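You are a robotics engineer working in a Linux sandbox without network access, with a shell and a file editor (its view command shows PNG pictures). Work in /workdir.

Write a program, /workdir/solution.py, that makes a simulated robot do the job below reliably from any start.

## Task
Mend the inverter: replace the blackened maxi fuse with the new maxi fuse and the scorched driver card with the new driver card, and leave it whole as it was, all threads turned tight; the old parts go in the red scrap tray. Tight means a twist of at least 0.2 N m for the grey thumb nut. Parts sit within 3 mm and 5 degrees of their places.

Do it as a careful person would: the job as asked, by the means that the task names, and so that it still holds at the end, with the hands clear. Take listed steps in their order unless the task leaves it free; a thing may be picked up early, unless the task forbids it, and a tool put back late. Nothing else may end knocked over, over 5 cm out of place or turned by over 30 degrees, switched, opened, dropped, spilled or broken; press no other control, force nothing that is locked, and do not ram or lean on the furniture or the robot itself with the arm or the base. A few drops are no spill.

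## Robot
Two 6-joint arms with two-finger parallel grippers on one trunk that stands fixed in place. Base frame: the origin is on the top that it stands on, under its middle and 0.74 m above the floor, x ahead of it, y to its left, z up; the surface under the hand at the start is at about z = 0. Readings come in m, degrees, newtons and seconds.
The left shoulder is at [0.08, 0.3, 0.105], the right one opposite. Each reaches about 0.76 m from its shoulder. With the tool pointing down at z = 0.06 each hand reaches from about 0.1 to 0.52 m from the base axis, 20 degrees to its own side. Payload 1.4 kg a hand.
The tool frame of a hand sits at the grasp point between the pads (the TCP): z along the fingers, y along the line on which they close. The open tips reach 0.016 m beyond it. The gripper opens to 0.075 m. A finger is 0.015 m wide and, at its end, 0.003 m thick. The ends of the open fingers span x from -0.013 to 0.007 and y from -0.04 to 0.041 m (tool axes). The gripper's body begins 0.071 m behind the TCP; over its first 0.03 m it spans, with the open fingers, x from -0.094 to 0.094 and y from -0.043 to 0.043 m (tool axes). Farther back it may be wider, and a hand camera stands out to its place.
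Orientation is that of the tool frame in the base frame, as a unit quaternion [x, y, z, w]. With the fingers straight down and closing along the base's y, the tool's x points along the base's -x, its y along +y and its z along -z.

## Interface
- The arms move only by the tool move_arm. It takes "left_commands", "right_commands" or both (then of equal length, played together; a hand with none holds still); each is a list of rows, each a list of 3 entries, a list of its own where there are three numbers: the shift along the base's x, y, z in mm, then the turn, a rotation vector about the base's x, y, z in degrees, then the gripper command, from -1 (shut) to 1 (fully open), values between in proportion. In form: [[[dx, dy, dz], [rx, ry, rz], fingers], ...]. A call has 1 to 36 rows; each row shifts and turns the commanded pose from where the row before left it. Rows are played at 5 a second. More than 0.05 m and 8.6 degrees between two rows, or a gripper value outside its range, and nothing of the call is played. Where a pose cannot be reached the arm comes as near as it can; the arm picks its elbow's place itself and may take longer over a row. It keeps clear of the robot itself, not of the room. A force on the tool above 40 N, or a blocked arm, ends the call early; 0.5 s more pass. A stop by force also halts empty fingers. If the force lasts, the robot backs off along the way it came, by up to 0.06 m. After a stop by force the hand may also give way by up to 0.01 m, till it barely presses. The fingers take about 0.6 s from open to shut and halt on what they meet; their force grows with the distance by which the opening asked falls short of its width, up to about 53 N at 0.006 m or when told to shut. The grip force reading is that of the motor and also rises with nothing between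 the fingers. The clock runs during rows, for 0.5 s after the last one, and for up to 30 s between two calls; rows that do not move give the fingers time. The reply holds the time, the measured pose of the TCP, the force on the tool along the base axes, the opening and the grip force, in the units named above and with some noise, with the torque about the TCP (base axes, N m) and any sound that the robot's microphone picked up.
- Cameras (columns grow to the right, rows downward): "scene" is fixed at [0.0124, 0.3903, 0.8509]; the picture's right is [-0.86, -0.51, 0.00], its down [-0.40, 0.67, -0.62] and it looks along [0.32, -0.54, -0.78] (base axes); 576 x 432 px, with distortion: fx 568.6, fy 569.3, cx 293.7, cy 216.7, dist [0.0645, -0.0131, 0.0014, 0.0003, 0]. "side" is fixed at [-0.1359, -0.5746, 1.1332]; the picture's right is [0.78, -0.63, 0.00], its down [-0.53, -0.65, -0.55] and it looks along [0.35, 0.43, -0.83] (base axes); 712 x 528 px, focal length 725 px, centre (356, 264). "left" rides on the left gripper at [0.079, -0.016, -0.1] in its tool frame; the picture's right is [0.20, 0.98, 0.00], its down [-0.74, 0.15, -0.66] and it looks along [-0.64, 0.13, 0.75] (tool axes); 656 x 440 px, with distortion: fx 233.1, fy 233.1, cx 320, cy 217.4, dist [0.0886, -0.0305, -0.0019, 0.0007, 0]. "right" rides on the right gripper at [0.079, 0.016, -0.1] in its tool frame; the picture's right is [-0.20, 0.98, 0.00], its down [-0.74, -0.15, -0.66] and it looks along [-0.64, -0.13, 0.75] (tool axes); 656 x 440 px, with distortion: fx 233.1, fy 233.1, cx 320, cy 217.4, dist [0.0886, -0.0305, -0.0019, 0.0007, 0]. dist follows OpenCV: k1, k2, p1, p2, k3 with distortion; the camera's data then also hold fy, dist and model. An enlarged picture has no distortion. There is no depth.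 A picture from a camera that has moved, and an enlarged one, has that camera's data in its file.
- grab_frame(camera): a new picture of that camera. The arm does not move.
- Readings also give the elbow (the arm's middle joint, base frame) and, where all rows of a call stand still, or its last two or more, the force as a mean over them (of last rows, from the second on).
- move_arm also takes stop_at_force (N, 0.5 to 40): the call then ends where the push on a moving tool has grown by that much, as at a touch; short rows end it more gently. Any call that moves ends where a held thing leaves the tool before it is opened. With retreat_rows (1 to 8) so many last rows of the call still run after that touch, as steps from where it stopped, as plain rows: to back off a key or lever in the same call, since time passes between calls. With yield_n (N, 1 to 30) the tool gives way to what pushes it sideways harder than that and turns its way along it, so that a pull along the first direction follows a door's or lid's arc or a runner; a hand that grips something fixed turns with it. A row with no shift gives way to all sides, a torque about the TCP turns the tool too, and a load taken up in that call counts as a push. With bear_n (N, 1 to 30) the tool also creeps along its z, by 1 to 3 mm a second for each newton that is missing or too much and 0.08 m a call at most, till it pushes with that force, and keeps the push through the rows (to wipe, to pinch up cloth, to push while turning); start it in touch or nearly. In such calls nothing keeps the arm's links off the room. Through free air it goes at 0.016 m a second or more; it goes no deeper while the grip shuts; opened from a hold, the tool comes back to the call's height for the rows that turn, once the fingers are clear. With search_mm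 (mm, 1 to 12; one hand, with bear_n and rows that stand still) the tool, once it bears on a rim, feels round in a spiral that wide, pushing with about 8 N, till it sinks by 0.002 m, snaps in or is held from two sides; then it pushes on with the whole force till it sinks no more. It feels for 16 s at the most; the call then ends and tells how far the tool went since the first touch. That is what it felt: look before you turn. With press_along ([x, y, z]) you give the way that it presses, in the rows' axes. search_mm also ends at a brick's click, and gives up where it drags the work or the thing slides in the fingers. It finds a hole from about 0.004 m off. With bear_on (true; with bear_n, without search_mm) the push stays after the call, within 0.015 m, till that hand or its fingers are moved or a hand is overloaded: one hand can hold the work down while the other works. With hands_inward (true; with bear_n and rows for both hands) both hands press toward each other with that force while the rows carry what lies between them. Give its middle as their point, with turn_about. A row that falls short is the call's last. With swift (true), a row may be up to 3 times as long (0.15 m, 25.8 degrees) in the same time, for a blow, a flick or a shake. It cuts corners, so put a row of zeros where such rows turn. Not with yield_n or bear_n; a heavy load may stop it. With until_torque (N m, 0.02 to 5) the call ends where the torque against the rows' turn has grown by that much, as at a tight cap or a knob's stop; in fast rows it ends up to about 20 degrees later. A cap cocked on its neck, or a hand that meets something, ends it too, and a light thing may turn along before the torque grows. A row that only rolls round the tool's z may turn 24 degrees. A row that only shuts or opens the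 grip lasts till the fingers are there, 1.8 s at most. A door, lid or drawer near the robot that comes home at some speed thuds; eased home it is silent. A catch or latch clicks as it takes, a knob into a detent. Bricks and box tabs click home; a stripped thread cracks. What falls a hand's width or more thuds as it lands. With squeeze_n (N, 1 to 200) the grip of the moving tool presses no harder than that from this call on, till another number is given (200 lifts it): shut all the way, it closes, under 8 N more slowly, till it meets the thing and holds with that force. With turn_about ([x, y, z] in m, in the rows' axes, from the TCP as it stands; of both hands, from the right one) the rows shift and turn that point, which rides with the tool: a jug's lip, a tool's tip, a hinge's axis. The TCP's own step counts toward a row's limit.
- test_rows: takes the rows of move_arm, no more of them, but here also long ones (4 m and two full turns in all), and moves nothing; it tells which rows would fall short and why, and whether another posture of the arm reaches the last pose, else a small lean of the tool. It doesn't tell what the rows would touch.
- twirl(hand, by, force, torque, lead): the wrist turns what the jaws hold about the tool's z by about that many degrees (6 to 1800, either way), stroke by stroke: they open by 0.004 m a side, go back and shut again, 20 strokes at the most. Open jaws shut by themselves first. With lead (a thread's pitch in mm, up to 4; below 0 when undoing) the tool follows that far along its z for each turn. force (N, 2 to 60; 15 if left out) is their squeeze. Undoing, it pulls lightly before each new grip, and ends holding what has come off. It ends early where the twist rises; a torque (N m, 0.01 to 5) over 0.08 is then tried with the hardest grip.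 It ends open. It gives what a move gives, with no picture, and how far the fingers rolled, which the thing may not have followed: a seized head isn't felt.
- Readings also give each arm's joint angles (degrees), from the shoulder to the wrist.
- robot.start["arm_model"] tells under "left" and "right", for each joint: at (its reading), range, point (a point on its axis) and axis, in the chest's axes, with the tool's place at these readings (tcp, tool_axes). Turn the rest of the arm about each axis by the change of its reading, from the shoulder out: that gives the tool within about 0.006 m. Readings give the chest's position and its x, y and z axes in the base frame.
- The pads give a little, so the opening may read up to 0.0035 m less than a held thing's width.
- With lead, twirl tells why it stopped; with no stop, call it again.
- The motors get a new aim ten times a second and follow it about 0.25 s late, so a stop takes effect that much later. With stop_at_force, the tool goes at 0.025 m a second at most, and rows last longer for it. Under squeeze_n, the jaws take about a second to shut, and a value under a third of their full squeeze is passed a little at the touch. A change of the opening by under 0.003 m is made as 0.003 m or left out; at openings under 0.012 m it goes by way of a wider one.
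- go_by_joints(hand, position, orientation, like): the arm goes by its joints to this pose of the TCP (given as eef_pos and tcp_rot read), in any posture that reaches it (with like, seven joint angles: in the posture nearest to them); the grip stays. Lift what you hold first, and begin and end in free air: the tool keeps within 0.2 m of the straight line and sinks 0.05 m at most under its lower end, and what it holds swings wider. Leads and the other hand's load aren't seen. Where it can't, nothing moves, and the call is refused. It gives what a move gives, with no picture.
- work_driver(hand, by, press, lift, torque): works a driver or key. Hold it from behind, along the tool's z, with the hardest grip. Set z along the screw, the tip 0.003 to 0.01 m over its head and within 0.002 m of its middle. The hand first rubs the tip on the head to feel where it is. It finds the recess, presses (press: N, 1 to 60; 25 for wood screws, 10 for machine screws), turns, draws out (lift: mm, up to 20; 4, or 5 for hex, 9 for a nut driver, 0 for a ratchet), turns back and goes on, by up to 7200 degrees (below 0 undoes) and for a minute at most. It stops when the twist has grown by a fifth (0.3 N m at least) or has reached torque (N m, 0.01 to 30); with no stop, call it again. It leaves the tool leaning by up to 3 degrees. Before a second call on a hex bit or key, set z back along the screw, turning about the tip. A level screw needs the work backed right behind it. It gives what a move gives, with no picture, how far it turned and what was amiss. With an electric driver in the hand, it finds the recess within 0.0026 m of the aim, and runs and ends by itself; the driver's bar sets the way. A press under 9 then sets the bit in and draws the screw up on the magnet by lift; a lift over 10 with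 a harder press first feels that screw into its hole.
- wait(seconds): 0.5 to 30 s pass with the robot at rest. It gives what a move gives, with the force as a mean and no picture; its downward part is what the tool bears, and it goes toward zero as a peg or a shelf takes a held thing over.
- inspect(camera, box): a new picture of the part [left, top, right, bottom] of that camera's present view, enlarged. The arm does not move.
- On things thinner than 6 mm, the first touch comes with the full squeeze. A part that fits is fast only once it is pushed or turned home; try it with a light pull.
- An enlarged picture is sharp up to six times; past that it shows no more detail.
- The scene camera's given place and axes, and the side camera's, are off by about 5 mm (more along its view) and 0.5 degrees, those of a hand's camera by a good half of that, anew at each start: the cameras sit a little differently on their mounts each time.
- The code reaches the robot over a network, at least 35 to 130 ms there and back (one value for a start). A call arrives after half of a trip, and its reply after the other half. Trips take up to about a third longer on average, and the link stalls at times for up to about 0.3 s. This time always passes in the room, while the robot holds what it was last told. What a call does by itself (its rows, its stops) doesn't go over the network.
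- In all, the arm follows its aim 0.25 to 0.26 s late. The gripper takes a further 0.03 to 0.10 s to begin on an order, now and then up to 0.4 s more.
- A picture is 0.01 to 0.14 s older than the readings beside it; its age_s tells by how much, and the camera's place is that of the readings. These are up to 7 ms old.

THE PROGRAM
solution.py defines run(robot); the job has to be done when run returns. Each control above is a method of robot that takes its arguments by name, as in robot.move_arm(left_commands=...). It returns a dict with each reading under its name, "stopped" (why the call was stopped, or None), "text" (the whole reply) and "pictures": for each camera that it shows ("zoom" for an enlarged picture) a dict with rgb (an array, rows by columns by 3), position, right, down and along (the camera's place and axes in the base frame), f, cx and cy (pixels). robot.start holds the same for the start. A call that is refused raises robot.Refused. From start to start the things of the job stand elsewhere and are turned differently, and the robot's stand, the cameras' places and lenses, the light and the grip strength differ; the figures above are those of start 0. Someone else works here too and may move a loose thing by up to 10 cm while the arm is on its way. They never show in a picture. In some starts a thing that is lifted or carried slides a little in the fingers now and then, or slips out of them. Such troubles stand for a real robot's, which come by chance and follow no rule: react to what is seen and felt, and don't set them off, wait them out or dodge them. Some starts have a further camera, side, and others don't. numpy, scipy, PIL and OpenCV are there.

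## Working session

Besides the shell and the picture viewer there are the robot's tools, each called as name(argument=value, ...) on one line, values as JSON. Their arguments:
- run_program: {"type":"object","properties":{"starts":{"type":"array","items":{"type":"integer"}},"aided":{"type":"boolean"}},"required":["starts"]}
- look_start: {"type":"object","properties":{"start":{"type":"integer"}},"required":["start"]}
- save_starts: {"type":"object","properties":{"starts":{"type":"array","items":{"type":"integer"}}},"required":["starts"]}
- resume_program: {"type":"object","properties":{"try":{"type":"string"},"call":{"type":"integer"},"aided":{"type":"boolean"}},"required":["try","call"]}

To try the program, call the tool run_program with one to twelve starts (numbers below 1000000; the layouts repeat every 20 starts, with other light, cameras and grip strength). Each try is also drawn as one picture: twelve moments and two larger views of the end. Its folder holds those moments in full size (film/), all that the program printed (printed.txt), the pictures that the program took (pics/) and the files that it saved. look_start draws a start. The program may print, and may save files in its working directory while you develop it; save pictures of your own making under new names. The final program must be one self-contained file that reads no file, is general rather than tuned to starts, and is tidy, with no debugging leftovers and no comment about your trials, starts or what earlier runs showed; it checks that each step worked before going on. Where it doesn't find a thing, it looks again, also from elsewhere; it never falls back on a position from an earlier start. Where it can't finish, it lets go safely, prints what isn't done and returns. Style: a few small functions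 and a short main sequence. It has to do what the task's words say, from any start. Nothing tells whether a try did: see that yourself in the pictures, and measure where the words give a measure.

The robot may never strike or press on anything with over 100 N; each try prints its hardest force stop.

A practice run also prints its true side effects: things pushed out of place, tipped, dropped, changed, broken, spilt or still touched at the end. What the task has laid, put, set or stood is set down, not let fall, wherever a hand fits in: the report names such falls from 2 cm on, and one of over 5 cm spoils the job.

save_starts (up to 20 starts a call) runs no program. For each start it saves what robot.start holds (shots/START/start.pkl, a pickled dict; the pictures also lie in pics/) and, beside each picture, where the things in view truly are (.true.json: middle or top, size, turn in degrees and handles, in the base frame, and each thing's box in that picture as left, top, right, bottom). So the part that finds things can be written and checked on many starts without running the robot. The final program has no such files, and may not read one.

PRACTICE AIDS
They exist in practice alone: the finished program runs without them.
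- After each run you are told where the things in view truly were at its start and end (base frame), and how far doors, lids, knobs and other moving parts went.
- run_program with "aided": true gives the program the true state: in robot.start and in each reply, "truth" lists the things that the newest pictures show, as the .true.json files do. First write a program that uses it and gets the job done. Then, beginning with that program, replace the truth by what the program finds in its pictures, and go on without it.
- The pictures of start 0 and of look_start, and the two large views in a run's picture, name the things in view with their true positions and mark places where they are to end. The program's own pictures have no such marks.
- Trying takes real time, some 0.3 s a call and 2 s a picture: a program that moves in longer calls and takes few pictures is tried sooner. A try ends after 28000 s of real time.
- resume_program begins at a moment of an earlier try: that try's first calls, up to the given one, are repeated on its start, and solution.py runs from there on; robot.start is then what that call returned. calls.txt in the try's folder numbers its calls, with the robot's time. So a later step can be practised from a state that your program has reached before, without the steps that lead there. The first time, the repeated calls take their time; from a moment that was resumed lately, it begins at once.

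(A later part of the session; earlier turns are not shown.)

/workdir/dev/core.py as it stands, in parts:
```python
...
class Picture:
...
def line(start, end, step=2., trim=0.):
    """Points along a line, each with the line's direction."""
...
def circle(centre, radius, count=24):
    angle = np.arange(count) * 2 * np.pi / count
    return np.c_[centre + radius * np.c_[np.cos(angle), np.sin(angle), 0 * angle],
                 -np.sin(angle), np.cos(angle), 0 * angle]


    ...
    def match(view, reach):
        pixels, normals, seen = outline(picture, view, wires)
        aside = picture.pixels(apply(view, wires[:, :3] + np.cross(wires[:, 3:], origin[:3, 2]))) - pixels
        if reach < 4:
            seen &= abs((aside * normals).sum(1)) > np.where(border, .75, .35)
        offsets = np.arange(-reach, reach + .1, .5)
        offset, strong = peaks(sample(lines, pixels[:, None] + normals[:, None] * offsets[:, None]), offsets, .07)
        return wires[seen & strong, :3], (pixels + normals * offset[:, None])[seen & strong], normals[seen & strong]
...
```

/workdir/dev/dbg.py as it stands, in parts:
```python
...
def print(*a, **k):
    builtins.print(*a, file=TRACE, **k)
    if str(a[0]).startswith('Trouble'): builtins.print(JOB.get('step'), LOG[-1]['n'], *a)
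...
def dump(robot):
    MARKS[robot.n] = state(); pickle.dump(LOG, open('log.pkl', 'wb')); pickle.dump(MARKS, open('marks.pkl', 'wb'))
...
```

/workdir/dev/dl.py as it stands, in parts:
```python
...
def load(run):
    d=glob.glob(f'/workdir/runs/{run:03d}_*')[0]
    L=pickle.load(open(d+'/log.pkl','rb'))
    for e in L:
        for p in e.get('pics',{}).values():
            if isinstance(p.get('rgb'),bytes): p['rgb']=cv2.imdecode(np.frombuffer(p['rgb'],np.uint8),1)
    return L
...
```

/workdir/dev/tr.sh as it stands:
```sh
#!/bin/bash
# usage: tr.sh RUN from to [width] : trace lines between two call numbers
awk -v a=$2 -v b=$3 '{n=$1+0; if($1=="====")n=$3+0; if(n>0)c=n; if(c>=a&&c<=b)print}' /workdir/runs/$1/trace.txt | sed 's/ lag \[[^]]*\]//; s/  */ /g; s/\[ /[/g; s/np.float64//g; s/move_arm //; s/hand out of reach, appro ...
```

```bash
cd /workdir && dev/tr.sh 033_start63 470 530 190 | head -70
```

```text
470 settle True r p[-187.2 -127.3 37.5] e[-0.5 -0.5 0.5][-0.2 0.1 0.2] F [-1.4 -8.5 -2.4] w 43.7 0.1
471 glide r p[-187.2 -127.4 21. ] e[-0.5 -0.6 1.9][-0.1 0.1 0.2] F [-0.1 0.8 0.9] w 43.7 0.0
472 jaws 0 r p[-187.3 -127.4 21. ] F [0.3 2.1 4. ] w 27.7 56.0
473 glide r p[-187.3 -127.8 49.5] e[-0. -0.4 -1.5][-0.1 0. -0.2] F [-2.8 -9.8 -2.5] w 27.7 56.1
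chose gap 7.0 cost -4.9 45.7 yaw -85 pitch 1 [-63.5 -422.4 22.1] 
476 travel r p[-63.9 -422.9 35.2] e[-0.3 -0.5 0.1][-0.3 0.4 -0.1] F [0.7 -1. 2.5] w 27.7 55.6
477 fix r 8 [-0. -0.9 0. 0. -0. 0. ]
478 seen new fuse 0.75 [-66.1 -403.3 21. -67.2 -70.4 -64.8] change [-0.3 0.3 0.6] [-0.2 1.2 -0.4]
478 settle True r p[-63.9 -422.9 35.2] e[-0.4 -0.1 0.7][-0.5 1.6 -0.5] F [0.7 -1. 2.5] w 27.7 55.6
479 glide r p[-66.6 -422.9 20.7] e[-3.1 -0.1 5.2][-0.4 1.2 0.4] F [2.7 -2. 9.9] w 27.7 56.7
480 jaws 46 r p[-61.6 -422.1 20.1] F [3.5 -1.1 10.4] w 45.8 0.1
481 glide r p[-58.5 -420.5 136.7] e[3. 1.6 -1.3][0.4 -1. 0.3] F [1.2 -0.7 -3. ] w 45.8 0.1
chose gap 5.9 cost 0.0 43.2 yaw -265 pitch 35 [-67. -426.6 16. ] ((28.8),)
483 travel r p[-67.3 -427.3 45.9] e[-0.3 -0.7 -0.1][-0.3 0.2 0.1] F [0.7 0.8 2.8] w 42.7 0.0
484 fix r 66 [1.3 0.4 1.4 0.5 0.8 -0.7]
485 seen new fuse 0.89 [-71.5 -404.5 7.3 -65.1 -71. -64.5] change [-2.4 -1.1 2.8] [0.4 1. 1. ]
486 glide r p[-69.5 -428.3 36. ] e[-0.4 -0.6 -0.9][-0.4 0.2 0.1] F [-0.1 1.2 2.6] w 42.7 0.0
487 settle True r p[-69.7 -427.7 36. ] e[-0.6 0. -0.8][-0.4 0.1 0.3] F [-1.1 -1.8 -3.2] w 42.7 0.2
488 glide r p[-71.9 -428.8 20.3] e[-2.7 -1.1 1.4][-0.4 0.9 -0.2] F [0.4 -1. 6. ] w 42.9 0.1
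489 jaws 0 r p[-71.9 -428.5 20.2] F [-1. -0.6 6.2] w 27.7 55.8
490 glide r p[-73.9 -429.3 49. ] e[-2. -0.8 -1.2][0.1 -0. -0.1] F [-0.8 0.1 -3. ] w 27.7 56.1
==== mark 490 hand_over t=780
492 !! the right forearm leant on something, up to 30 N | stopped in row 9 (right hand): the arm was blocked (forearm on something outside); the commanded pose is now the measured one
493 !! go_by_joints the right forearm leant on something, up to 18 N
Trouble: the right arm was stopped on its way.
496 !! the right forearm leant on something, up to 8 N
496 glide r p[-142.6 -317.6 134. ] e[0.2 0.2 -4. ][-0. 0.1 0. ] F [0. 2. -3.8] w 27.7 55.9
497 !! the right forearm leant on something, up to 13 N
497 glide r p[-143.7 -318.4 156.4] e[-1.1 -0.8 -7.5][-0.5 0.7 0. ] F [1.7 1.5 -5.4] w 27.7 56.1
==== mark 497 hand_over t=790
498 !! the right forearm leant on something, up to 27 N
499 !! the right forearm leant on something, up to 29 N
499 travel r p[-148.9 -305. 116.5] e[0.3 -1.4 -3.5][-0.7 1. -0.4] F [0.8 -2. 2.1] w 27.7 56.8
500 seen new fuse 0.85 [-152.3 -276.9 116.7 -45.4 -49.5 -72.9] change [-2.2 0.7 0.2] [-1.6 0.5 -2.2]
chose gap 8.0 cost -4.0 26.96 yaw -170 pitch 7 [-150.5 -272.8 118.7] 
503 travel l p[-157.1 -219.8 143.9] e[-0.4 0.3 -2.9][0.8 0.2 -0.1] F [-1.5 0. 3.6] w 27.0 0.0
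504 glide l p[-156.9 -219.4 148.8] e[-0.3 0.7 2. ][-0.2 -0. 0. ] F [-1. -2. 2.2] w 27.0 0.0
505 seen new fuse 0.87 [-154. -276. 110.5 -41.5 -51.3 -72.6] change [-1.1 1.1 -6.4] [1.5 -2.6 2.3]
506 glide l p[-156.2 -249.5 122.9] e[0.4 0.1 -2.4][0.9 0.3 0.1] F [2. 2. 3.4] w 27.0 0.0
507 seen new fuse 0.85 [-155.4 -277. 111.7 -42.3 -51.3 -72.4] change [-1.5 -1. 1.3] [-0.6 0.4 -0.2]
508 glide l p[-155.9 -258.6 119.5] e[0.4 0.4 -1.9][1. 0.1 0.3] F [1.6 1.6 3.3] w 27.0 0.0
509 seen new fuse 0.75 [-156.2 -277.5 111.7 -42.6 -51.2 -72.4] change [-0.9 -0.5 0. ] [-0.1 0.2 -0.2]
516 settle False l p[-156.2 -259.5 120.7] e[0.9 0. -0.7][0.8 0. 0.6] F [1. 3.2 0. ] w 27.0 0.2
517 glide l p[-155.6 -273.1 113.1] e[-1. 0.3 -0.7][0.3 0. -0. ] F [1.3 2.5 2.1] w 27.0 0.1
518 seen new fuse 0.78 [-156.9 -278.6 111. -43.1 -51.2 -72.6] change [-0.8 -1.1 -0.7] [-0.3 0.1 -0.4]
520 settle True l p[-155.1 -273.9 112.3] e[0.2 0.6 -0.7][0.9 0.2 0.3] F [-1.7 -0.2 -3.9] w 27.0 0.1
521 jaws 0 l p[-155. -274. 112.7] F [-2.8 0.1 0.1] w 7.8 55.8
522 jaws 46 r p[-150.7 -304.9 115.3] F [0.4 -0.9 1. ] w 45.8 0.1
523 glide r p[-142. -350.5 131.6] e[0.6 -1.4 -5.8][-0.8 0.4 -0. ] F [-4.3 2.7 -3.2] w 45.8 0.1
525 travel r p[-61. -554.2 146. ] e[-1. -1.1 -4. ][-0.1 0.4 -0.2] F [-3.7 0.8 -4.4] w 45.8 0.1
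526 seen new fuse 0.84 [-157.6 -279.3 110.6 -43.6 -50.6 -72.7] change [-0.8 -0.8 -0.4] [0.1 0.5 -0.4]
==== mark 526 plug t=828
529 travel l p[-22.5 32.5 91.2] e[1.4 -0.8 1.9][0.2 -0.4 -0.2] F [0.1 1.2 2.5] w 7.8 56.0
530 fix l 147 [-0.1 -0.4 -0.8 -0. 0.1 -0.4]
```

```bash
cd /workdir && ls runs/033_start63/ runs/033_start63/film | head -40; grep -n "^49[0-9]" runs/033_start63/calls.txt | cut -c1-200; python3 - <<'E'
import pickle,numpy as np
np.set_printoptions(precision=3,suppress=True)
L=pickle.load(open('/workdir/runs/033_start63/log.pkl','rb'))
for e in L:
    if 489<=e['n']<=526 and 'right_elbow' in e: print(e['n'],e['call'],e['right_eef_pos'],e['right_elbow'],e['right_joint angles'])
E
```

```text
runs/033_start63/:
calls.txt
film
film.png
log.pkl
marks.pkl
pics
printed.txt
solution.py
trace.txt

runs/033_start63/film:
00_0s.png
01_33s.png
02_108s.png
03_174s.png
04_269s.png
05_513s.png
06_635s.png
07_872s.png
08_1075s.png
09_1326s.png
10_1808s.png
11_1980s.png
490:490 780.3 s move_arm
491:491 782.1 s move_arm
492:492 784.3 s move_arm
493:493 785.1 s go_by_joints
494:494 785.9 s go_by_joints
495:495 786.6 s go_by_joints
496:496 787.4 s move_arm
497:497 789.6 s move_arm
498:498 791.2 s move_arm
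499:499 792.5 s move_arm
489 move_arm [0.255, -0.1766, 0.0154] [0.0431, -0.3049, 0.3662] [17.7, -8.2, 0.0, 139.3, 42.5, 55.7, -77.3]
490 move_arm [0.2529, -0.1774, 0.0443] [0.0279, -0.3098, 0.3631] [17.6, -11.8, 0.0, 135.0, 50.2, 55.6, -77.3]
491 move_arm [0.2556, -0.1763, 0.1316] [0.0121, -0.3149, 0.3598] [17.6, -15.4, 0.0, 117.7, 70.0, 55.6, -77.1]
492 move_arm [0.1876, -0.0655, 0.1225] [-0.0291, -0.3701, 0.3329] [38.1, -30.2, 0.0, 141.4, 28.7, 41.0, -42.8]
493 go_by_joints [0.1864, -0.0676, 0.1206] [-0.029, -0.369, 0.333] [37.9, -30.2, 0.0, 141.4, 29.6, 41.0, -43.5]
494 go_by_joints [0.1864, -0.0676, 0.1206] [-0.029, -0.369, 0.333] [37.9, -30.2, 0.0, 141.4, 29.6, 41.0, -43.5]
495 go_by_joints [0.1864, -0.0677, 0.1205] [-0.029, -0.369, 0.333] [37.9, -30.2, 0.0, 141.4, 29.7, 41.0, -43.6]
496 move_arm [0.1873, -0.0678, 0.1263] [-0.029, -0.369, 0.333] [37.7, -30.2, 0.0, 140.1, 31.2, 40.9, -43.6]
497 move_arm [0.1856, -0.0684, 0.1488] [-0.029, -0.369, 0.333] [37.8, -30.1, 0.0, 134.6, 37.5, 40.9, -43.7]
498 move_arm [0.1871, -0.0574, 0.1282] [-0.0291, -0.3699, 0.333] [38.2, -30.3, 0.0, 142.4, 24.3, 38.8, -39.7]
499 move_arm [0.1798, -0.0544, 0.1085] [-0.0239, -0.3699, 0.335] [39.6, -29.3, 0.0, 146.5, 19.3, 38.4, -39.6]
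501 move_arm [0.1797, -0.0544, 0.1084] [-0.0239, -0.3699, 0.335] [39.6, -29.3, 0.0, 146.5, 19.3, 38.4, -39.6]
502 move_arm [0.1792, -0.0545, 0.1083] [-0.0239, -0.3699, 0.335] [39.7, -29.3, 0.0, 146.6, 19.3, 38.4, -39.6]
503 move_arm [0.1792, -0.0545, 0.1082] [-0.0239, -0.3699, 0.335] [39.7, -29.3, 0.0, 146.6, 19.3, 38.4, -39.6]
504 move_arm [0.1791, -0.0545, 0.1081] [-0.0239, -0.3699, 0.335] [39.7, -29.3, 0.0, 146.6, 19.3, 38.4, -39.6]
506 move_arm [0.1788, -0.0545, 0.1078] [-0.0239, -0.3699, 0.335] [39.7, -29.2, 0.0, 146.6, 19.3, 38.4, -39.6]
508 move_arm [0.1788, -0.0544, 0.1076] [-0.0239, -0.3699, 0.335] [39.7, -29.2, 0.0, 146.7, 19.3, 38.4, -39.6]
510 move_arm [0.1787, -0.0544, 0.1075] [-0.0239, -0.3699, 0.335] [39.7, -29.2, 0.0, 146.7, 19.3, 38.4, -39.6]
511 move_arm [0.1786, -0.0544, 0.1074] [-0.0239, -0.3699, 0.335] [39.8, -29.2, 0.0, 146.7, 19.3, 38.4, -39.6]
512 move_arm [0.1785, -0.0544, 0.1074] [-0.0239, -0.3699, 0.335] [39.8, -29.2, 0.0, 146.7, 19.3, 38.4, -39.6]
513 move_arm [0.1784, -0.0544, 0.1073] [-0.0239, -0.3699, 0.335] [39.8, -29.2, 0.0, 146.7, 19.2, 38.3, -39.6]
514 move_arm [0.1783, -0.0544, 0.1072] [-0.0239, -0.3699, 0.335] [39.8, -29.2, 0.0, 146.7, 19.2, 38.3, -39.6]
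515 move_arm [0.1783, -0.0544, 0.1072] [-0.0239, -0.3699, 0.335] [39.8, -29.2, 0.0, 146.7, 19.2, 38.3, -39.6]
516 move_arm [0.178, -0.0546, 0.1074] [-0.0239, -0.3699, 0.335] [39.8, -29.2, 0.0, 146.7, 19.2, 38.3, -39.6]
517 move_arm [0.1779, -0.0546, 0.1073] [-0.0239, -0.3699, 0.335] [39.8, -29.2, 0.0, 146.8, 19.2, 38.3, -39.6]
519 move_arm [0.1778, -0.0546, 0.1072] [-0.0239, -0.3699, 0.335] [39.8, -29.2, 0.0, 146.8, 19.2, 38.3, -39.6]
520 move_arm [0.1777, -0.0546, 0.1072] [-0.0239, -0.3699, 0.335] [39.8, -29.2, 0.0, 146.8, 19.2, 38.3, -39.6]
521 move_arm [0.1777, -0.0545, 0.1072] [-0.0239, -0.3699, 0.335] [39.9, -29.2, 0.0, 146.8, 19.2, 38.3, -39.5]
522 move_arm [0.1778, -0.0546, 0.1071] [-0.0239, -0.3699, 0.335] [39.8, -29.2, 0.0, 146.8, 19.2, 38.3, -39.5]
523 move_arm [0.1869, -0.0988, 0.1252] [-0.0431, -0.352, 0.3319] [26.5, -30.9, 0.0, 140.5, 42.7, 31.0, -58.0]
524 move_arm [0.1861, -0.0992, 0.1292] [-0.045, -0.3521, 0.3301] [26.5, -31.4, 0.0, 139.9, 43.7, 30.9, -58.1]
525 move_arm [0.2614, -0.305, 0.1405] [0.0211, -0.2988, 0.362] [-1.0, -12.9, 0.0, 111.6, 73.5, 89.6, -3.3]
```

View /workdir/runs/033_start63/film.png

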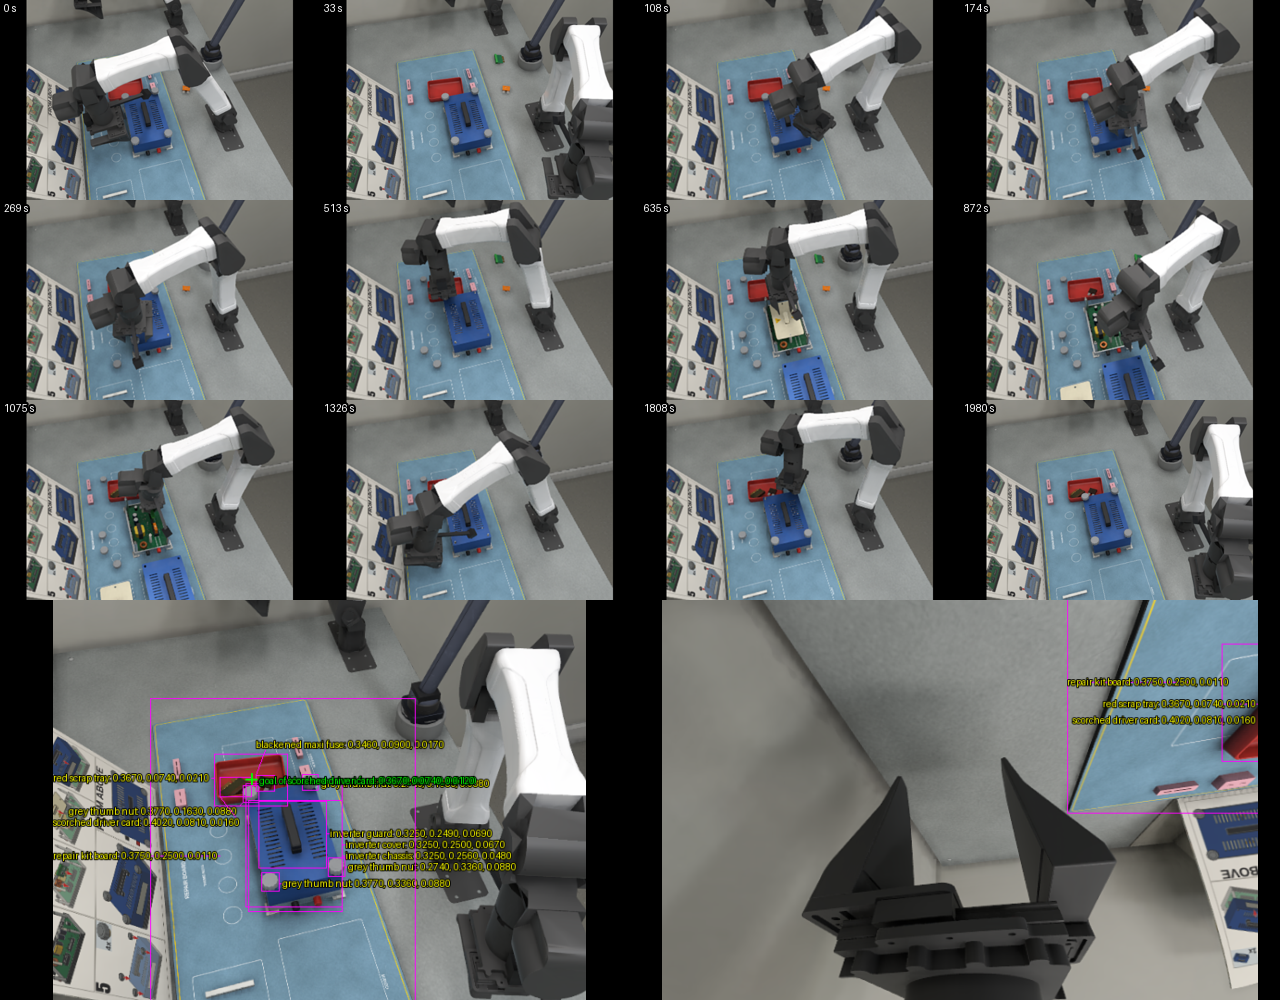

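```bash
cd /workdir && for s in 41 45 47 54 56 57 58 59 60 62 63 64; do echo -n "$s: "; awk '/==== mark/{if(p){printf "%d ",c}; p=($4=="plug"); c=0} / at \[/{c++} END{print ""}' runs/033_start$s/trace.txt; done; grep -E "==== mark|Trouble| at \[|snap" runs/033_start62/trace.txt | sed 's/ lag \[[^]]*\]//; s/  */ /g; s/\[ /[/g' | sed -n 12,60p | cut -c1-190
```

```text
41: 2 6 
45: 1 1 
47: 4 10 5 
54: 1 2 
56: 2 4 
57: 1 2 
58: 1 4 
59: 2 10 
60: 6 6 
62: 10 10 1 2 
63: 2 10 1 
64: 4 1 
==== mark 552 hand_over t=881
==== mark 585 plug t=932
600 at [-0.4 0.8 14.5 -0. 0.2 0.6] [[-24.0, 30.0, 51.0, -89.0, 0]] l p[-25.1 32.8 71.4] F [0.4 -0.2 2.2] w 8.0 58.1
613 at [0.3 0.8 14.7 -0. -0.2 0.3] [[-23.0, 31.0, 51.0, -89.0, 0]] l p[-23.9 32.9 71.6] F [0.5 -0.9 2.6] w 8.0 58.7
620 at [0.8 3.3 14.1 0.4 0. 0.1] [[-23.0, 34.0, 50.0, -89.0, 2]] l p[-23.3 35. 70.7] F [4.4 -1.9 3. ] w 8.0 58.2
633 at [-0.2 -0.1 15.1 -0.1 -0.3 0.2] [[-23.0, 31.0, 52.0, -89.0, 2]] l p[-24. 32.4 72.1] F [0.3 -1. 3.1] w 8.0 57.9
643 at [3. -0.1 15.1 -0.1 -0.4 0.2] [[-20.0, 29.0, 51.0, -89.0, 2]] l p[-20.9 31.3 71.4] F [-0.3 0.1 2.5] w 8.0 58.1
657 at [0.2 1.7 12.8 -0. -0.3 0. ] [[-22.0, 33.0, 50.0, -89.0, 2]] l p[-23.5 34.6 70.3] F [-1.6 1.1 1.6] w 8.0 58.2
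667 at [0.6 -0.6 13.8 0.2 -0.5 0.2] [[-22.0, 31.0, 51.0, -89.0, 2]] l p[-23.1 32.6 71.3] F [0.7 -1. 2.5] w 8.0 58.3
681 at [1.5 2.3 12.9 -0.2 0.1 -0.2] [[-22.0, 33.0, 50.0, -89.0, 2]] l p[-22.3 35.1 70. ] F [-0.5 -1.2 4. ] w 8.0 57.6
693 at [0.9 -1.9 13.2 0. 0.1 0.3] [[-22.0, 29.0, 50.0, -89.0, 2]] l p[-22.7 30.3 70.1] F [-1. 0.6 5. ] w 8.0 58.1
702 at [-2.4 1.5 12.6 0.4 0.2 -0.1] [[-25.0, 33.0, 50.0, -89.0, 2]] l p[-25.6 34.5 69.8] F [-0.6 -0.8 5.2] w 8.0 58.3
Trouble: the new fuse does not go in.
==== mark 709 plug t=1078
723 at [-0.8 1.1 13.3 -0.2 0.2 -0.1] [[-24.0, 31.0, 50.0, -89.0, 2]] l p[-25.3 32.7 70. ] F [0.8 1. 4.6] w 8.0 58.2
734 at [-1.5 1.1 13.1 -0.1 0.1 -0.2] [[-24.0, 31.0, 50.0, -89.0, 2]] l p[-25.3 33. 69.9] F [-0.3 -0.8 5.8] w 8.0 58.0
743 at [0.1 2.3 13.1 0.1 0.1 -0.1] [[-23.0, 33.0, 50.0, -89.0, 2]] l p[-24. 34.7 70. ] F [0.2 0.6 7.1] w 8.0 58.2
752 at [-1. 1. 13. 0. 0.2 0.3] [[-24.0, 32.0, 50.0, -89.0, 2]] l p[-25. 33.6 70. ] F [0.9 1.5 5.7] w 8.0 58.0
766 at [4. -0.2 13.7 -0.3 -0.5 0. ] [[-19.0, 31.0, 51.0, -89.0, 2]] l p[-19.8 32.5 70.9] F [-1.2 -1.8 2.2] w 8.0 58.3
777 at [-0.8 2.4 13.1 -0.3 -0.3 0.1] [[-24.0, 33.0, 50.0, -89.0, 2]] l p[-24.7 34.4 70.5] F [-0.3 1. 2.2] w 8.0 57.9
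789 at [0.2 -0.3 16.7 -0.5 -0.5 0.2] [[-23.0, 30.0, 53.0, -89.0, 2]] l p[-23.6 32. 73.8] F [0.1 -2.5 2.1] w 8.0 58.2
803 at [1.2 4.3 13.9 -0. -0.4 0.1] [[-22.0, 36.0, 51.0, -89.0, 2]] l p[-22.7 37.7 71.3] F [1.6 1.4 2.2] w 8.0 58.4
816 at [0.8 -1.5 12.2 -0. -0.3 -0.1] [[-22.0, 29.0, 50.0, -89.0, 1]] l p[-23.1 31.2 70. ] F [-1.3 -0.9 4.5] w 8.0 58.0
830 at [-1.8 1. 13.7 0. -0.1 0.1] [[-25.0, 31.0, 50.0, -89.0, 2]] l p[-25.5 33.8 70.7] F [-1.3 -1. 1.5] w 8.0 56.8
Trouble: the new fuse does not go in.
==== mark 837 plug t=1227
852 at [-0.1 0.9 13.8 0. 0.2 0.3] [[-23.0, 30.0, 49.0, -88.0, 2]] l p[-23.5 31.9 70. ] F [3.5 -1.1 1.2] w 8.0 58.4
856 !! move_arm heard: snap
==== mark 863 step 10 scrap the old card t=1258
==== mark 889 discard t=1296
==== mark 905 step 11 fit the new card t=1318
==== mark 915 hand_over t=1334
==== mark 938 plug t=1369
950 at [-0.2 1.2 9. 0. -0.1 -0.2] [[-22.0, -22.0, 49.0, -90.0, 1]] l p[-22.5 -18.4 74.7] F [1.1 -0.9 4.7] w 10.9 58.1
964 at [-0.9 0. 10.5 -0.1 -0.3 -0.1] [[-22.0, -25.0, 51.0, -90.0, 1]] l p[-22.9 -20.7 77.1] F [-0.9 -0.8 3.5] w 10.9 57.9
967 !! move_arm heard: snap
==== mark 974 step 12 put the guard back t=1416
==== mark 1006 step 13 put the cover back t=1458
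==== mark 1043 step 14 screw a nut on t=1507
==== mark 1052 start_thread t=1519
==== mark 1068 tighten t=1546
==== mark 1133 step 15 screw a nut on t=1665
==== mark 1141 start_thread t=1675
==== mark 1163 tighten t=1711
==== mark 1231 step 16 screw a nut on t=1833
==== mark 1246 start_thread t=1852
==== mark 1270 tighten t=1890
==== mark 1334 step 17 screw a nut on t=2006
==== mark 1344 start_thread t=2020
```

```bash
cd /workdir && cat > /tmp/ins.py <<'E'
import re,glob,sys,numpy as np
rows=[]
for run in sorted(sum((glob.glob(f'/workdir/runs/{p}_*') for p in sys.argv[1:]),[])):
    part=None;cur=None
    for l in open(run+'/trace.txt'):
        if 'fit the new' in l: part='fuse' if 'fuse' in l else 'card'
        m=re.match(r'(\d+) at \[([^\]]*)\] \[\[([^\]]*)\]\]',l)
        if m:
            cur=dict(run=run[-11:],n=int(m[1]),part=part,at=np.array(m[2].split(),float),tr=[float(v) if v.strip()!='None' else 0 for v in m[3].split(',')],ok=0,ins=[]); rows.append(cur)
        m=re.match(r'(\d+) in \[([^\]]*)\]',l)
        if m and cur: cur['ins'].append(np.array(m[2].split(),float))
        if 'snap' in l and cur: cur['ok']=1
        if 'mark' in l: cur=None
import pickle; pickle.dump(rows,open('/tmp/ins.pkl','wb'))
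import cv2
img=np.full((620,1240,3),255,np.uint8)
for k,part in enumerate(('fuse','card')):
    R=[r for r in rows if r['part']==part]; print(part,len(R),sum(r['ok'] for r in R))
    for v in range(-5,6):
        cv2.line(img,(310+620*k+60*v,10),(310+620*k+60*v,610),(0,0,0) if v==0 else (220,220,220)); cv2.line(img,(10+620*k,310+60*v),(610+620*k,310+60*v),(0,0,0) if v==0 else (220,220,220))
    for r in R:
        cv2.circle(img,(int(310+620*k+60*r['at'][1]),int(310-60*r['at'][0])),6 if r['ok'] else 4,(0,160,0) if r['ok'] else (0,0,255),-1)
    ok=np.array([r['at'] for r in R if r['ok']]); print(ok.mean(0).round(2),ok.std(0).round(2))
cv2.imwrite('/tmp/m.png',img)
E
python3 /tmp/ins.py 030 033
```

```text
fuse 65 22
[ 0.34  0.23 13.89 -0.24 -0.19 -0.05] [0.84 0.84 1.02 0.28 0.21 0.23]
card 153 22
[ 0.02  0.55  9.3  -0.15 -0.08 -0.01] [0.75 0.97 0.9  0.23 0.18 0.14]
```

View /tmp/m.png

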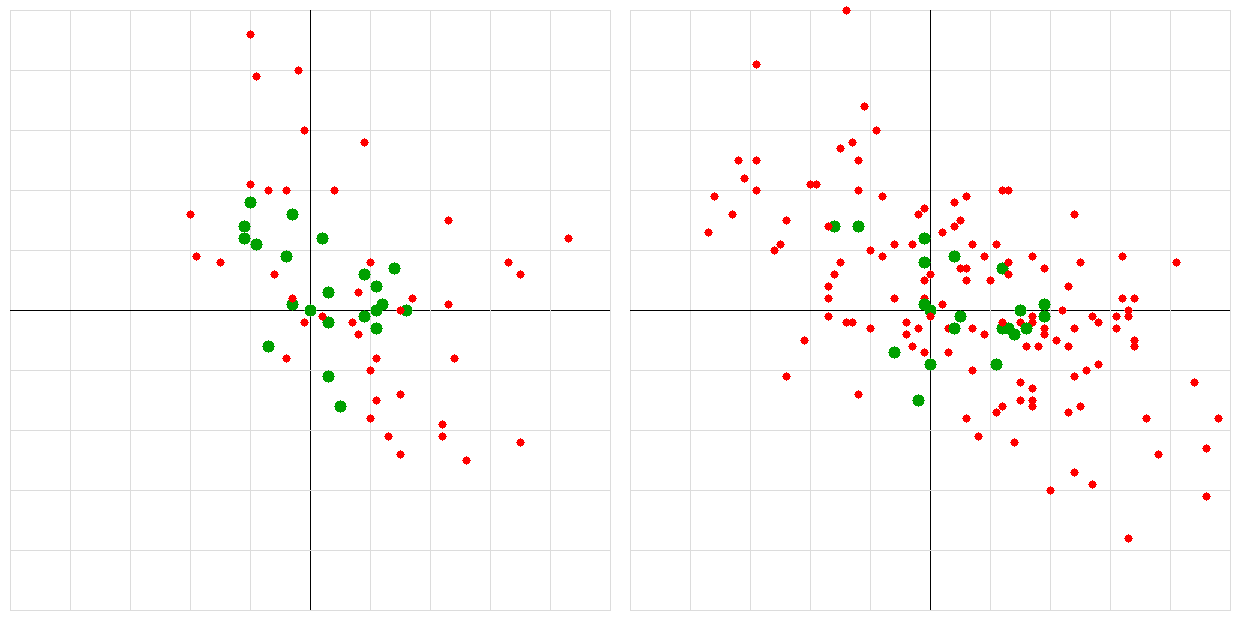

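```bash
cd /workdir && python3 - <<'E'
import pickle,numpy as np,collections
np.set_printoptions(precision=1,suppress=True,linewidth=200)
rows=[r for r in pickle.load(open('/tmp/ins.pkl','rb')) if not (r['run']=='030_start56' and r['part']=='card')]
pat=((0, 1.2), (-1, 1.2), (0, 2.4), (0, 0), (1, 1.2), (-1, 2.4), (-1, 0), (0, 3.6), (0, -1.2), (-2, 1.2))
c=collections.Counter(); D=collections.defaultdict(list)
for r in rows:
    k=c[r['run'],r['part']]%10; c[r['run'],r['part']]+=1; D[k].append(r)
for k in range(10):
    a=np.array([r['at'][:2] for r in D[k]])-pat[k]; print(pat[k],len(D[k]),sum(r['ok'] for r in D[k]),a.mean(0),a.std(0))
# drift during first push
for part in ('fuse','card'):
    d=np.array([r['ins'][0][:3]-r['at'][:3] for r in rows if r['part']==part and r['ins']]); print(part,d.mean(0),d.std(0))
for r in rows:
    if r['run'] in('033_start47','033_start59','033_start63') and r['part']=='card': print(r['run'],r['n'],r['ok'],r['at'],r['tr'],[i[:3] for i in r['ins']][:3])
E
```

```text
(0, 1.2) 49 17 [ 0.3 -0.4] [1.3 1.4]
(-1, 1.2) 31 12 [ 0.6 -0.7] [1.2 1.4]
(0, 2.4) 19 3 [ 0.2 -0.3] [1.3 1.3]
(0, 0) 16 4 [ 0.7 -0.6] [1.2 1.3]
(1, 1.2) 12 2 [ 1.4 -1.3] [1.5 1.5]
(-1, 2.4) 10 4 [ 1.1 -0.8] [1.2 1.5]
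(-1, 0) 6 1 [ 1.2 -0.4] [0.5 0.8]
(0, 3.6) 5 0 [ 0.7 -0.2] [0.7 0.7]
(0, -1.2) 5 0 [ 0.7 -0.9] [0.4 0.8]
(-2, 1.2) 5 1 [-0.3  0.1] [0.8 1.2]
fuse [-1.6 -1.  -3. ] [0.7 0.9 1.6]
card [-1.5  0.4 -2. ] [1.  1.5 1.3]
033_start47 753 0 [ 2.1 -2.  10.8 -0.5 -0.6 -0.2] [-19.0, -27.0, 50.0, -90.0, 1.0] [array([ 0.6, -3.2,  9.7]), array([ 0.3, -2.7,  9.1])]
033_start47 767 0 [ 0.9  0.9 13.4 -0.7 -1.   0. ] [-21.0, -21.0, 54.0, -90.0, 2.0] [array([-4. ,  5.2,  8.2]), array([-4.5,  5.5,  7.8])]
033_start47 781 0 [ 2.   1.3  9.  -0.1 -0.3 -0.1] [-20.0, -23.0, 50.0, -90.0, 1.0] [array([0.1, 0.5, 7.8]), array([-0.4,  0.4,  7.1])]
033_start47 790 0 [ 1.4 -1.7  9.3 -0.2 -0.4 -0.2] [-20.0, -25.0, 50.0, -90.0, 1.0] [array([ 0.3, -0.9,  7.9]), array([ 0.2, -0.8,  7.4])]
033_start47 804 0 [ 2.7 -1.5  8.6 -0.2 -0.4 -0.3] [-19.0, -25.0, 49.0, -91.0, 1.0] [array([ 1.4, -1.8,  8. ]), array([ 0.9, -1.8,  7.6])]
033_start47 818 0 [ 1.9  0.6 14.3 -0.9 -0.8  0.2] [-20.0, -21.0, 55.0, -90.0, 2.0] [array([-3.5,  6.2,  8.1]), array([-3.9,  6.5,  7.3])]
033_start47 832 0 [-0.3 -1.   9.8 -0.3 -0.1 -0.2] [-22.0, -26.0, 51.0, -90.0, 1.0] [array([-3.2, -2.7,  7.6]), array([-3.5, -2.6,  7.3])]
033_start47 846 0 [ 0.2  3.4 11.2 -0.1 -0.4  0.1] [-21.0, -20.0, 52.0, -90.0, 0.0] [array([-1.5,  5.2,  8.1]), array([-2.4,  5.4,  7.4])]
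033_start47 857 0 [ 1.3 -3.7  9.8 -0.6 -0.4 -0.2] [-20.0, -26.0, 50.0, -91.0, 1.0] [array([-1.2, -0.7,  6.6]), array([-1.8, -0.8,  5.6])]
033_start47 871 0 [-3.8  3.3 10.4  0.4  0.4  0.5] [-26.0, -20.0, 49.0, -90.0, 0.0] [array([-5.4,  4.9,  9.4]), array([-5.8,  4.8,  9.1])]
033_start47 893 0 [ 1.6 -0.2 10.9 -0.4 -0.4 -0. ] [-19.0, -24.0, 50.0, -90.0, 1.0] [array([0.3, 0.8, 9.4]), array([0. , 0.7, 8.8])]
033_start47 901 0 [-0.3  0.7  9.3 -0.2 -0.2 -0. ] [-21.0, -22.0, 50.0, -90.0, 0.0] [array([-2. ,  1.4,  7.7]), array([-2.4,  1.3,  7.2])]
033_start47 911 0 [-0.4  0.9  9.1  0.  -0.1  0.1] [-21.0, -27.0, 49.0, -90.0, 0.0] [array([-1. , -3.6,  7.7]), array([-1.3, -3.8,  7.3])]
033_start47 925 0 [ 0.5 -0.1  8.6 -0.2 -0.2  0.2] [-21.0, -21.0, 49.0, -90.0, 1.0] [array([-0.8,  2.2,  7.2]), array([-1.4,  1.9,  6.9])]
033_start47 938 1 [ 1.2 -0.1  8.9 -0.2  0.2  0.1] [-20.0, -25.0, 50.0, -90.0, 1.0] [array([-1.1, -1.1,  5.8]), array([-2.1, -1.2,  3. ]), array([-2.2, -1. , -1. ])]
033_start59 705 0 [-1.8  3.6  8.8  0.5  0.4  0.2] [-24.0, -22.0, 49.0, -91.0, 0.0] [array([-1.8,  2.8,  8.3]), array([-1.9,  3. ,  7.7])]
033_start59 717 0 [-1.2  1.5 10.1 -0.1  0.1 -0.1] [-23.0, -24.0, 50.0, -90.0, 1.0] [array([-2.4,  1.6,  7.7]), array([-2.8,  2.2,  6.8])]
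033_start59 731 0 [ 0.9  1.7 11.  -0.2 -0.4  0.1] [-21.0, -24.0, 51.0, -90.0, 1.0] [array([-0.6,  3. ,  8.1]), array([-1.5,  3.4,  7.2])]
033_start59 745 0 [-1.5  1.5 10.   0.5 -0.1 -0.1] [-23.0, -24.0, 51.0, -90.0, 1.0] [array([-2.3,  1.4,  7.4]), array([-3.1,  1.8,  6.6])]
033_start59 759 0 [-0.1  2.7  8.9  0.6  0.3  0.1] [-22.0, -22.0, 49.0, -90.0, 1.0] [array([-0.9,  2.2,  7.9]), array([-1.1,  2.3,  7.4])]
033_start59 773 0 [-2.2  5.3  8.   0.6 -0.   0.1] [-24.0, -19.0, 49.0, -90.0, 1.0] [array([-2.4,  5.7,  7.4]), array([-2.9,  5.7,  6.4])]
033_start59 787 0 [-0.2 -1.4 12.4 -0.6 -0.3 -0. ] [-22.0, -26.0, 53.0, -90.0, 1.0] [array([-2.1,  1.3,  8.1]), array([-3. ,  1.6,  7.3])]
033_start59 796 0 [ 0.8  4.1  9.8 -0.  -0.2  0.3] [-21.0, -20.0, 50.0, -90.0, 1.0] [array([-1.1,  5.9,  7.6]), array([-1.1,  6.1,  6.9])]
033_start59 810 0 [ 0.2 -1.7  8.3  0.  -0.1  0.2] [-21.0, -27.0, 49.0, -90.0, 1.0] [array([-0.4, -1.7,  7.2]), array([-0.7, -1.6,  6.7])]
033_start59 824 1 [-1.5 -0.2 10.8 -0.1 -0.1  0.1] [-23.0, -26.0, 51.0, -90.0, 1.0] [array([-1.8,  0. ,  6.8]), array([-2.1,  0.3,  3.6]), array([-2.3,  0.8, -1. ])]
033_start63 682 0 [ 0.4  2.3  9.3  0.2 -0.1  0.2] [-21.0, -22.0, 49.0, -90.0, 1.0] [array([-1.7,  2.7,  8.1]), array([-2.7,  3.1,  7.1])]
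033_start63 696 0 [-0.2  1.5  9.1  0.3 -0.2 -0.1] [-22.0, -25.0, 48.0, -90.0, 1.0] [array([-2.1,  1.9,  8.2]), array([-3.3,  2.7,  6.2])]
033_start63 707 0 [ 0.8  2.5 10.2  0.  -0.3  0.5] [-20.0, -23.0, 49.0, -90.0, 1.0] [array([-0.6,  4.3,  9.3]), array([-1.4,  4.4,  8.7])]
033_start63 717 0 [ 1.4  0.4  7.6  0.1 -0.6 -0. ] [-20.0, -21.0, 49.0, -90.0, 1.0] [array([-0.1,  2.7,  6.9]), array([-0.5,  3.2,  6.4])]
033_start63 726 0 [ 2.   1.2  8.   0.  -0.   0.5] [-20.0, -22.0, 49.0, -90.0, 1.0] [array([0.3, 1.9, 6.7]), array([0.1, 2.2, 6.2])]
033_start63 740 0 [-0.6  1.8  8.3 -0.1  0.  -0.1] [-22.0, -23.0, 49.0, -90.0, 1.0] [array([-2. ,  2.3,  7. ]), array([-2.9,  3. ,  6. ])]
033_start63 752 0 [ 1.1 -0.3  8.3 -0.1 -0.5 -0. ] [-20.0, -25.0, 49.0, -90.0, 1.0] [array([-0.2, -0.5,  7.3]), array([-1.2, -0.3,  6.4])]
033_start63 765 0 [-0.3  3.1  8.  -0.1  0.   0.3] [-22.0, -18.0, 49.0, -90.0, 1.0] [array([-2.1,  5.8,  7.2]), array([-3.3,  6.3,  6. ])]
033_start63 777 0 [ 0.4 -1.7  7.9  0.1 -0.1 -0.3] [-21.0, -25.0, 49.0, -90.0, 1.0] [array([-1. , -2.3,  6.8]), array([-1.3, -1.9,  6.1])]
033_start63 789 0 [-2.1  0.8  8.6 -0.2 -0.2  0.1] [-23.0, -22.0, 49.0, -90.0, 1.0] [array([-4. ,  1.7,  7. ]), array([-4.6,  2.1,  6.2])]
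033_start63 811 1 [-0.4  1.4  8.5  0.2  0.1  0. ] [-22.0, -24.0, 48.0, -90.0, 0.0] [array([-2.4, -0.1,  7. ]), array([-3.9,  0.7,  4.2]), array([-4.4,  0.9, -0.3])]
```

```bash
cd /workdir && dev/tr.sh 033_start47 1205 1275 150 | head -64
```

```text
1205 jaws 23 l p[50.4 84.7 99.4] F [4.1 -3.7 2.1] w 25.2 14.4
1206 twist 0.09 l p[52.2 88.6 99.4] F [-5.4 2.5 -0.4] w 25.2 14.3
1207 jaws 58 l p[53. 88.3 99.4] F [-5.7 1.2 -2.2] w 58.1 0.2
1213 settle True l p[50.2 84.9 100.1] e[-0.4 0.9 -0.5][-0.4 0.9 1. ] F [-3.1 0.8 -1.1] w 58.1 0.1
1214 jaws 23 l p[50.5 84.9 100.1] F [-3.9 0.6 0.3] w 25.2 10.4
1215 twist 0.31 l p[50.9 86.6 101. ] F [-8.1 2. 0.5] w 25.2 12.8
1216 jaws 58 l p[53.5 85.3 102.9] F [-5. 1.5 -2.9] w 58.1 0.1
1219 settle True l p[49.8 84.8 100.6] e[-0.8 0.9 0.6][-0.4 0.7 1. ] F [-4.3 0.9 -0.7] w 58.1 0.1
1220 jaws 20 l p[50.7 84.7 100.2] F [-3.6 0.6 -0.1] w 24.8 29.8
1221 twist 0.40 l p[51. 84.6 100. ] F [5.2 -1.7 3.2] w 24.8 30.0
1222 twist 0.44 l p[50.9 84.3 100. ] F [-2.2 2.9 0.3] w 24.8 29.7
1223 twist 0.45 l p[51.1 84.7 99.9] F [5. -4.5 3.2] w 24.8 30.2
1224 twist 0.51 l p[50.9 84.6 100. ] F [2.9 0.7 0.4] w 24.8 30.0
1225 twist 0.46 l p[50.8 84.9 100. ] F [5.5 -1.9 4. ] w 24.8 30.3
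1226 twist 0.41 l p[50.6 84.7 100. ] F [-3. 3.1 -0.2] w 24.8 30.2
1227 twist 0.39 l p[50.7 84.5 99.6] F [5.1 -1.6 3.2] w 24.8 30.5
1228 twist 0.40 l p[50.5 84.3 99.9] F [-0.1 1.2 -0.4] w 24.8 30.7
1229 twist 0.37 l p[50.6 84.4 99.5] F [6. -2.2 3.7] w 24.8 30.2
1230 twist 0.32 l p[50.6 84.7 99.5] F [5. -2.6 2.2] w 24.8 30.5
1232 jaws 44 l p[50.6 84.7 99.4] F [1.7 0. 1.7] w 43.7 0.0
1233 jaws 23 l p[50.6 84.7 99.4] F [1.8 -1. 1.5] w 25.2 12.2
1234 twist 0.19 l p[50.8 86.6 97.8] F [-6.7 3.1 -0.8] w 25.5 12.9
1235 jaws 58 l p[51.4 86.7 97.1] F [-5.7 1.9 -1.5] w 58.4 0.0
1238 settle True l p[49.6 84.6 98.8] e[-0.9 0.6 -1. ][-0.3 0.9 1. ] F [-4.4 1.5 -0.7] w 58.4 0.0
1239 jaws 20 l p[50.4 84.7 98.2] F [-5.8 2.6 -0.7] w 24.8 29.9
1240 twist 0.31 l p[51.2 84.6 98. ] F [6.1 -3. 3.4] w 24.8 30.1
1241 twist 0.32 l p[51.3 85.2 97.8] F [5.3 -5.2 2.2] w 24.8 29.9
1242 twist 0.39 l p[51. 84.6 98.2] F [-1.1 4. -3.8] w 24.8 29.8
1243 twist 0.47 l p[50.9 84.7 98.2] F [2.6 0.5 0. ] w 24.8 30.4
1244 twist 0.50 l p[51.1 84.8 98. ] F [6.2 -2. 2.7] w 24.8 29.5
1245 twist 0.56 l p[50.9 84.8 97.7] F [4.9 -2.7 2.3] w 24.8 29.7
1246 twist 0.53 l p[52. 86. 97.9] F [-2.4 0.2 -3.1] w 24.8 30.2
1247 twist 0.39 l p[51.3 85.4 98. ] F [6.1 -1.9 3.4] w 24.8 30.4
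1248 twist 0.42 l p[51. 85. 97.9] F [6.9 -2.1 3.1] w 24.8 30.4
1249 twist 0.34 l p[50.9 84.8 97.7] F [4.8 -2.2 3. ] w 24.8 30.4
1251 jaws 44 l p[51.4 84.7 96.5] F [3.2 -1.1 2.4] w 44.1 0.4
1252 jaws 23 l p[53.8 88.5 96.8] F [3.4 0.1 1.7] w 25.5 14.6
1253 !! stopped in row 7 (left hand): the held thing left the tool; the commanded pose is now the measured one
Trouble: the left arm was stopped on its way.
1257 glide l p[65.6 73.1 137.1] e[2.9 -0.9 -0.9][-0.3 -0.5 -0. ] F [-6.1 1.5 -3. ] w 22.4 0.1
==== mark 1257 tighten t=1784
1258 travel l p[49.3 86.6 135.6] e[0.1 -0.3 -4.1][0.2 0.6 -0.5] F [5.7 -1.2 0.8] w 58.4 0.2
1259 fix l 201 [0.3 0.3 0.6 -0.1 0.1 -0.2]
1261 fix l 198 [-0.5 0.5 -0.3 0.3 0.1 -0.1]
1262 glide l p[51. 83.8 122.8] e[0.3 -0.2 -1. ][-0.2 0.1 -0. ] F [4.3 -0.2 1.4] w 58.4 0.1
1265 settle True l p[50.7 83.6 124.1] e[0.1 -0.3 0.4][-0.3 -0.1 0.2] F [5.4 -4.5 3. ] w 58.4 0.0
1266 glide l p[49.6 83.7 100.5] e[-1.1 -0.3 0.8][-0.1 -0.1 0. ] F [1.5 0. 1.5] w 58.4 0.0
1266 settle True l p[49.6 83.7 100.5] e[-1.1 -0.3 0.8][-0.1 -0.1 0. ] F [1.5 0. 1.5] w 58.4 0.0
1267 jaws 23 l p[50.3 83.6 100.3] F [0.4 0.1 3.6] w 25.2 9.8
1268 twist 0.14 l p[52.2 88.7 99.1] F [-6.4 1.3 0.4] w 25.5 13.2
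1269 jaws 58 l p[52.2 88.3 99.2] F [-6. 1.2 -1.9] w 58.4 0.0
1271 settle True l p[49.4 83.9 98.9] e[-1.3 -0.1 -0.8][0.1 0.9 0.1] F [-6.8 3.7 -2.6] w 58.4 0.1
1272 jaws 20 l p[50.1 83.6 98.6] F [-6. 4.6 -0.4] w 24.8 29.8
1273 twist 0.39 l p[51.2 83.8 98.5] F [6.8 -2.9 1.6] w 24.8 29.8
1274 twist 0.38 l p[51.2 84.2 98.5] F [6.4 -2.8 2.7] w 24.8 29.6
1275 twist 0.42 l p[51.3 84.5 98.3] F [5.8 -4. 2.9] w 24.8 30.1
```

```bash
cd /workdir && dev/tr.sh 033_start59 622 640 170 | head -24; echo; dev/tr.sh 033_start41 836 862 170 | head -32
```

```text
622 fix l 84 [1.3 1.3 3. -0. 0.3 0.3]
623 seen new card 0.80 [-134.9 -217.9 10.2 -17.7 -93.2 -29.4] change [-1.8 0.6 0.4] [-1.3 1. 2.9]
624 glide l p[-130.7 -219.5 35. ] e[-1.2 1.5 -6.4][0.8 0.1 0.2] F [1.6 -9.8 2.4] w 63.6 0.0
630 settle True l p[-129.4 -220.3 41.3] e[0.1 0.7 -0.1][-0. -0.1 0.4] F [-0.5 11.2 -2.6] w 63.6 0.1
631 !! left OOR: row 4 (row 4: the arm would meet the other arm; short by 0.004 m and 1.0 degrees)
Trouble: the left arm was stopped on its way.
635 glide l p[-130.1 -214.4 142.4] e[-0. 7.2 4.4][1.3 0.3 0.2] F [1.4 -8.2 3.8] w 63.6 0.1
636 travel l p[-18.6 291.3 154.7] e[-0.5 -1.5 4.7][0. -1.3 0.1] F [3. -1.2 3.5] w 63.6 0.1
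chose gap 20.0 cost 7.0 75 yaw -21 pitch 3 [-121.1 -225.8 158. ] 
637 travel r p[-120.2 -225.1 159.8] e[0.8 0.7 1.8][0.4 -0.7 0.1] F [2.7 -2.3 3.1] w 74.4 0.0
638 fix r 176 [1.5 -0.4 0.6 0.2 0. 0.5]
639 seen new card 0.54 [-134.5 -217.4 10. -18.1 -90.2 -29.2] change [0.4 0.4 16.4] [-18.1 -90.2 -29.2]
640 travel r p[-67.3 -438.4 147.6] e[-1.2 1.6 -2.4][0.4 0.4 0.3] F [-0.1 4.3 -3.5] w 74.4 0.1
chose gap 6.0 cost 6.3 23 yaw 40 pitch -15 [-120.8 -207.7 24.7] (9,)

836 fix l 156 [-0.6 -0.2 0. 0. 0. -0. ]
837 seen cover 0.82 [-20.2 247.7 82.8 -0. -0.3 0.1] change [-1. -0.3 0.8] [-0. -0.3 0.1]
838 glide l p[-20.7 248.1 100.4] e[-0.7 0.4 -0.4][0.1 -0. -0. ] F [-1.2 -0.1 2.4] w 35.8 0.1
838 settle True l p[-20.7 248.1 100.4] e[-0.7 0.4 -0.4][0.1 -0. -0. ] F [-1.2 -0.1 2.4] w 35.8 0.1
839 glide l p[-21.4 248.3 81.6] e[-1.4 0.7 -1.2][0.1 0.2 -0. ] F [-0.5 -0.1 2.9] w 35.8 0.0
840 jaws 0 l p[-20.1 247.9 81.3] F [0.1 -0.2 4.2] w 15.7 58.9
841 fix l 132 [-0.3 -0.2 0.1 0. -0. -0. ]
842 seen cover 0.82 [-20.6 247.6 82.7 0. -0.2 0.2] change [-0.3 0.3 -0.1] [0.1 0.1 0. ]
843 !! stopped in row 13 (left hand): the held thing left the tool; the commanded pose is now the measured one
Trouble: the cover has slipped from the fingers.
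847 jaws 14 l p[-21.3 247.6 140.3] F [-0.3 -0.4 0. ] w 14.0 0.0
chose gap 20.0 cost 8.5 75 yaw -3 pitch 8 [-21.6 247.6 210.6] 
848 travel l p[-21.3 247.9 209.7] e[0.3 0.3 -0.9][0.1 0.3 -0.3] F [-3.4 0.4 -5.2] w 75.0 0.0
849 fix l 160 [0.8 0.5 -1.2 -0.1 -0.1 -0.2]
850 seen cover 0.26 [-7.6 247.5 81.8 -0.5 5.8 -1.6] change [10.3 -0.4 37. ] [-0.5 5.8 -1.6]
chose gap 20.0 cost 8.5 75 yaw -2 pitch 8 [-11.3 247.2 210.6] 
851 travel l p[-11.4 247.1 208.7] e[-0.1 -0.1 -2. ][0.1 0.4 0.3] F [-5.7 0.6 -5.4] w 75.0 0.0
852 fix l 151 [-0.7 -0.1 0. 0.1 -0.1 0.1]
853 seen cover 0.38 [-7.4 247.9 82. 0.4 0.6 0.4] change [3.5 0.9 37. ] [0.4 0.6 0.4]
856 travel l p[-74.9 357.1 150. ] e[-0.3 -0.1 0. ][0.3 -0.2 -0.1] F [3. -1.4 2.4] w 75.0 0.0
chose gap 20.0 cost 8.6 75 yaw 6 pitch 6 [-14.6 180.1 208.6] 
858 travel l p[-16.7 178.7 205.9] e[-2.1 -1.4 -2.7][0.1 0.1 -0.5] F [-5. 2.8 -5.7] w 75.0 0.1
859 fix l 227 [0.7 0.2 -0.3 -0. -0. -0. ]
860 seen cover 0.66 [-23.1 248.8 82. -0.4 -0.9 -0.1] change [-7.9 68.4 39. ] [-0.4 -0.9 -0.1]
chose gap 20.0 cost 8.5 75 yaw -3 pitch 8 [-22.5 248.5 210.6] 
861 travel l p[-24. 250.3 211.4] e[-1.5 1.8 0.8][0.1 0. 0.5] F [3.1 -1.6 4.4] w 75.0 0.1
862 fix l 167 [-0.2 0.1 -0.4 -0.1 -0.1 0. ]
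```

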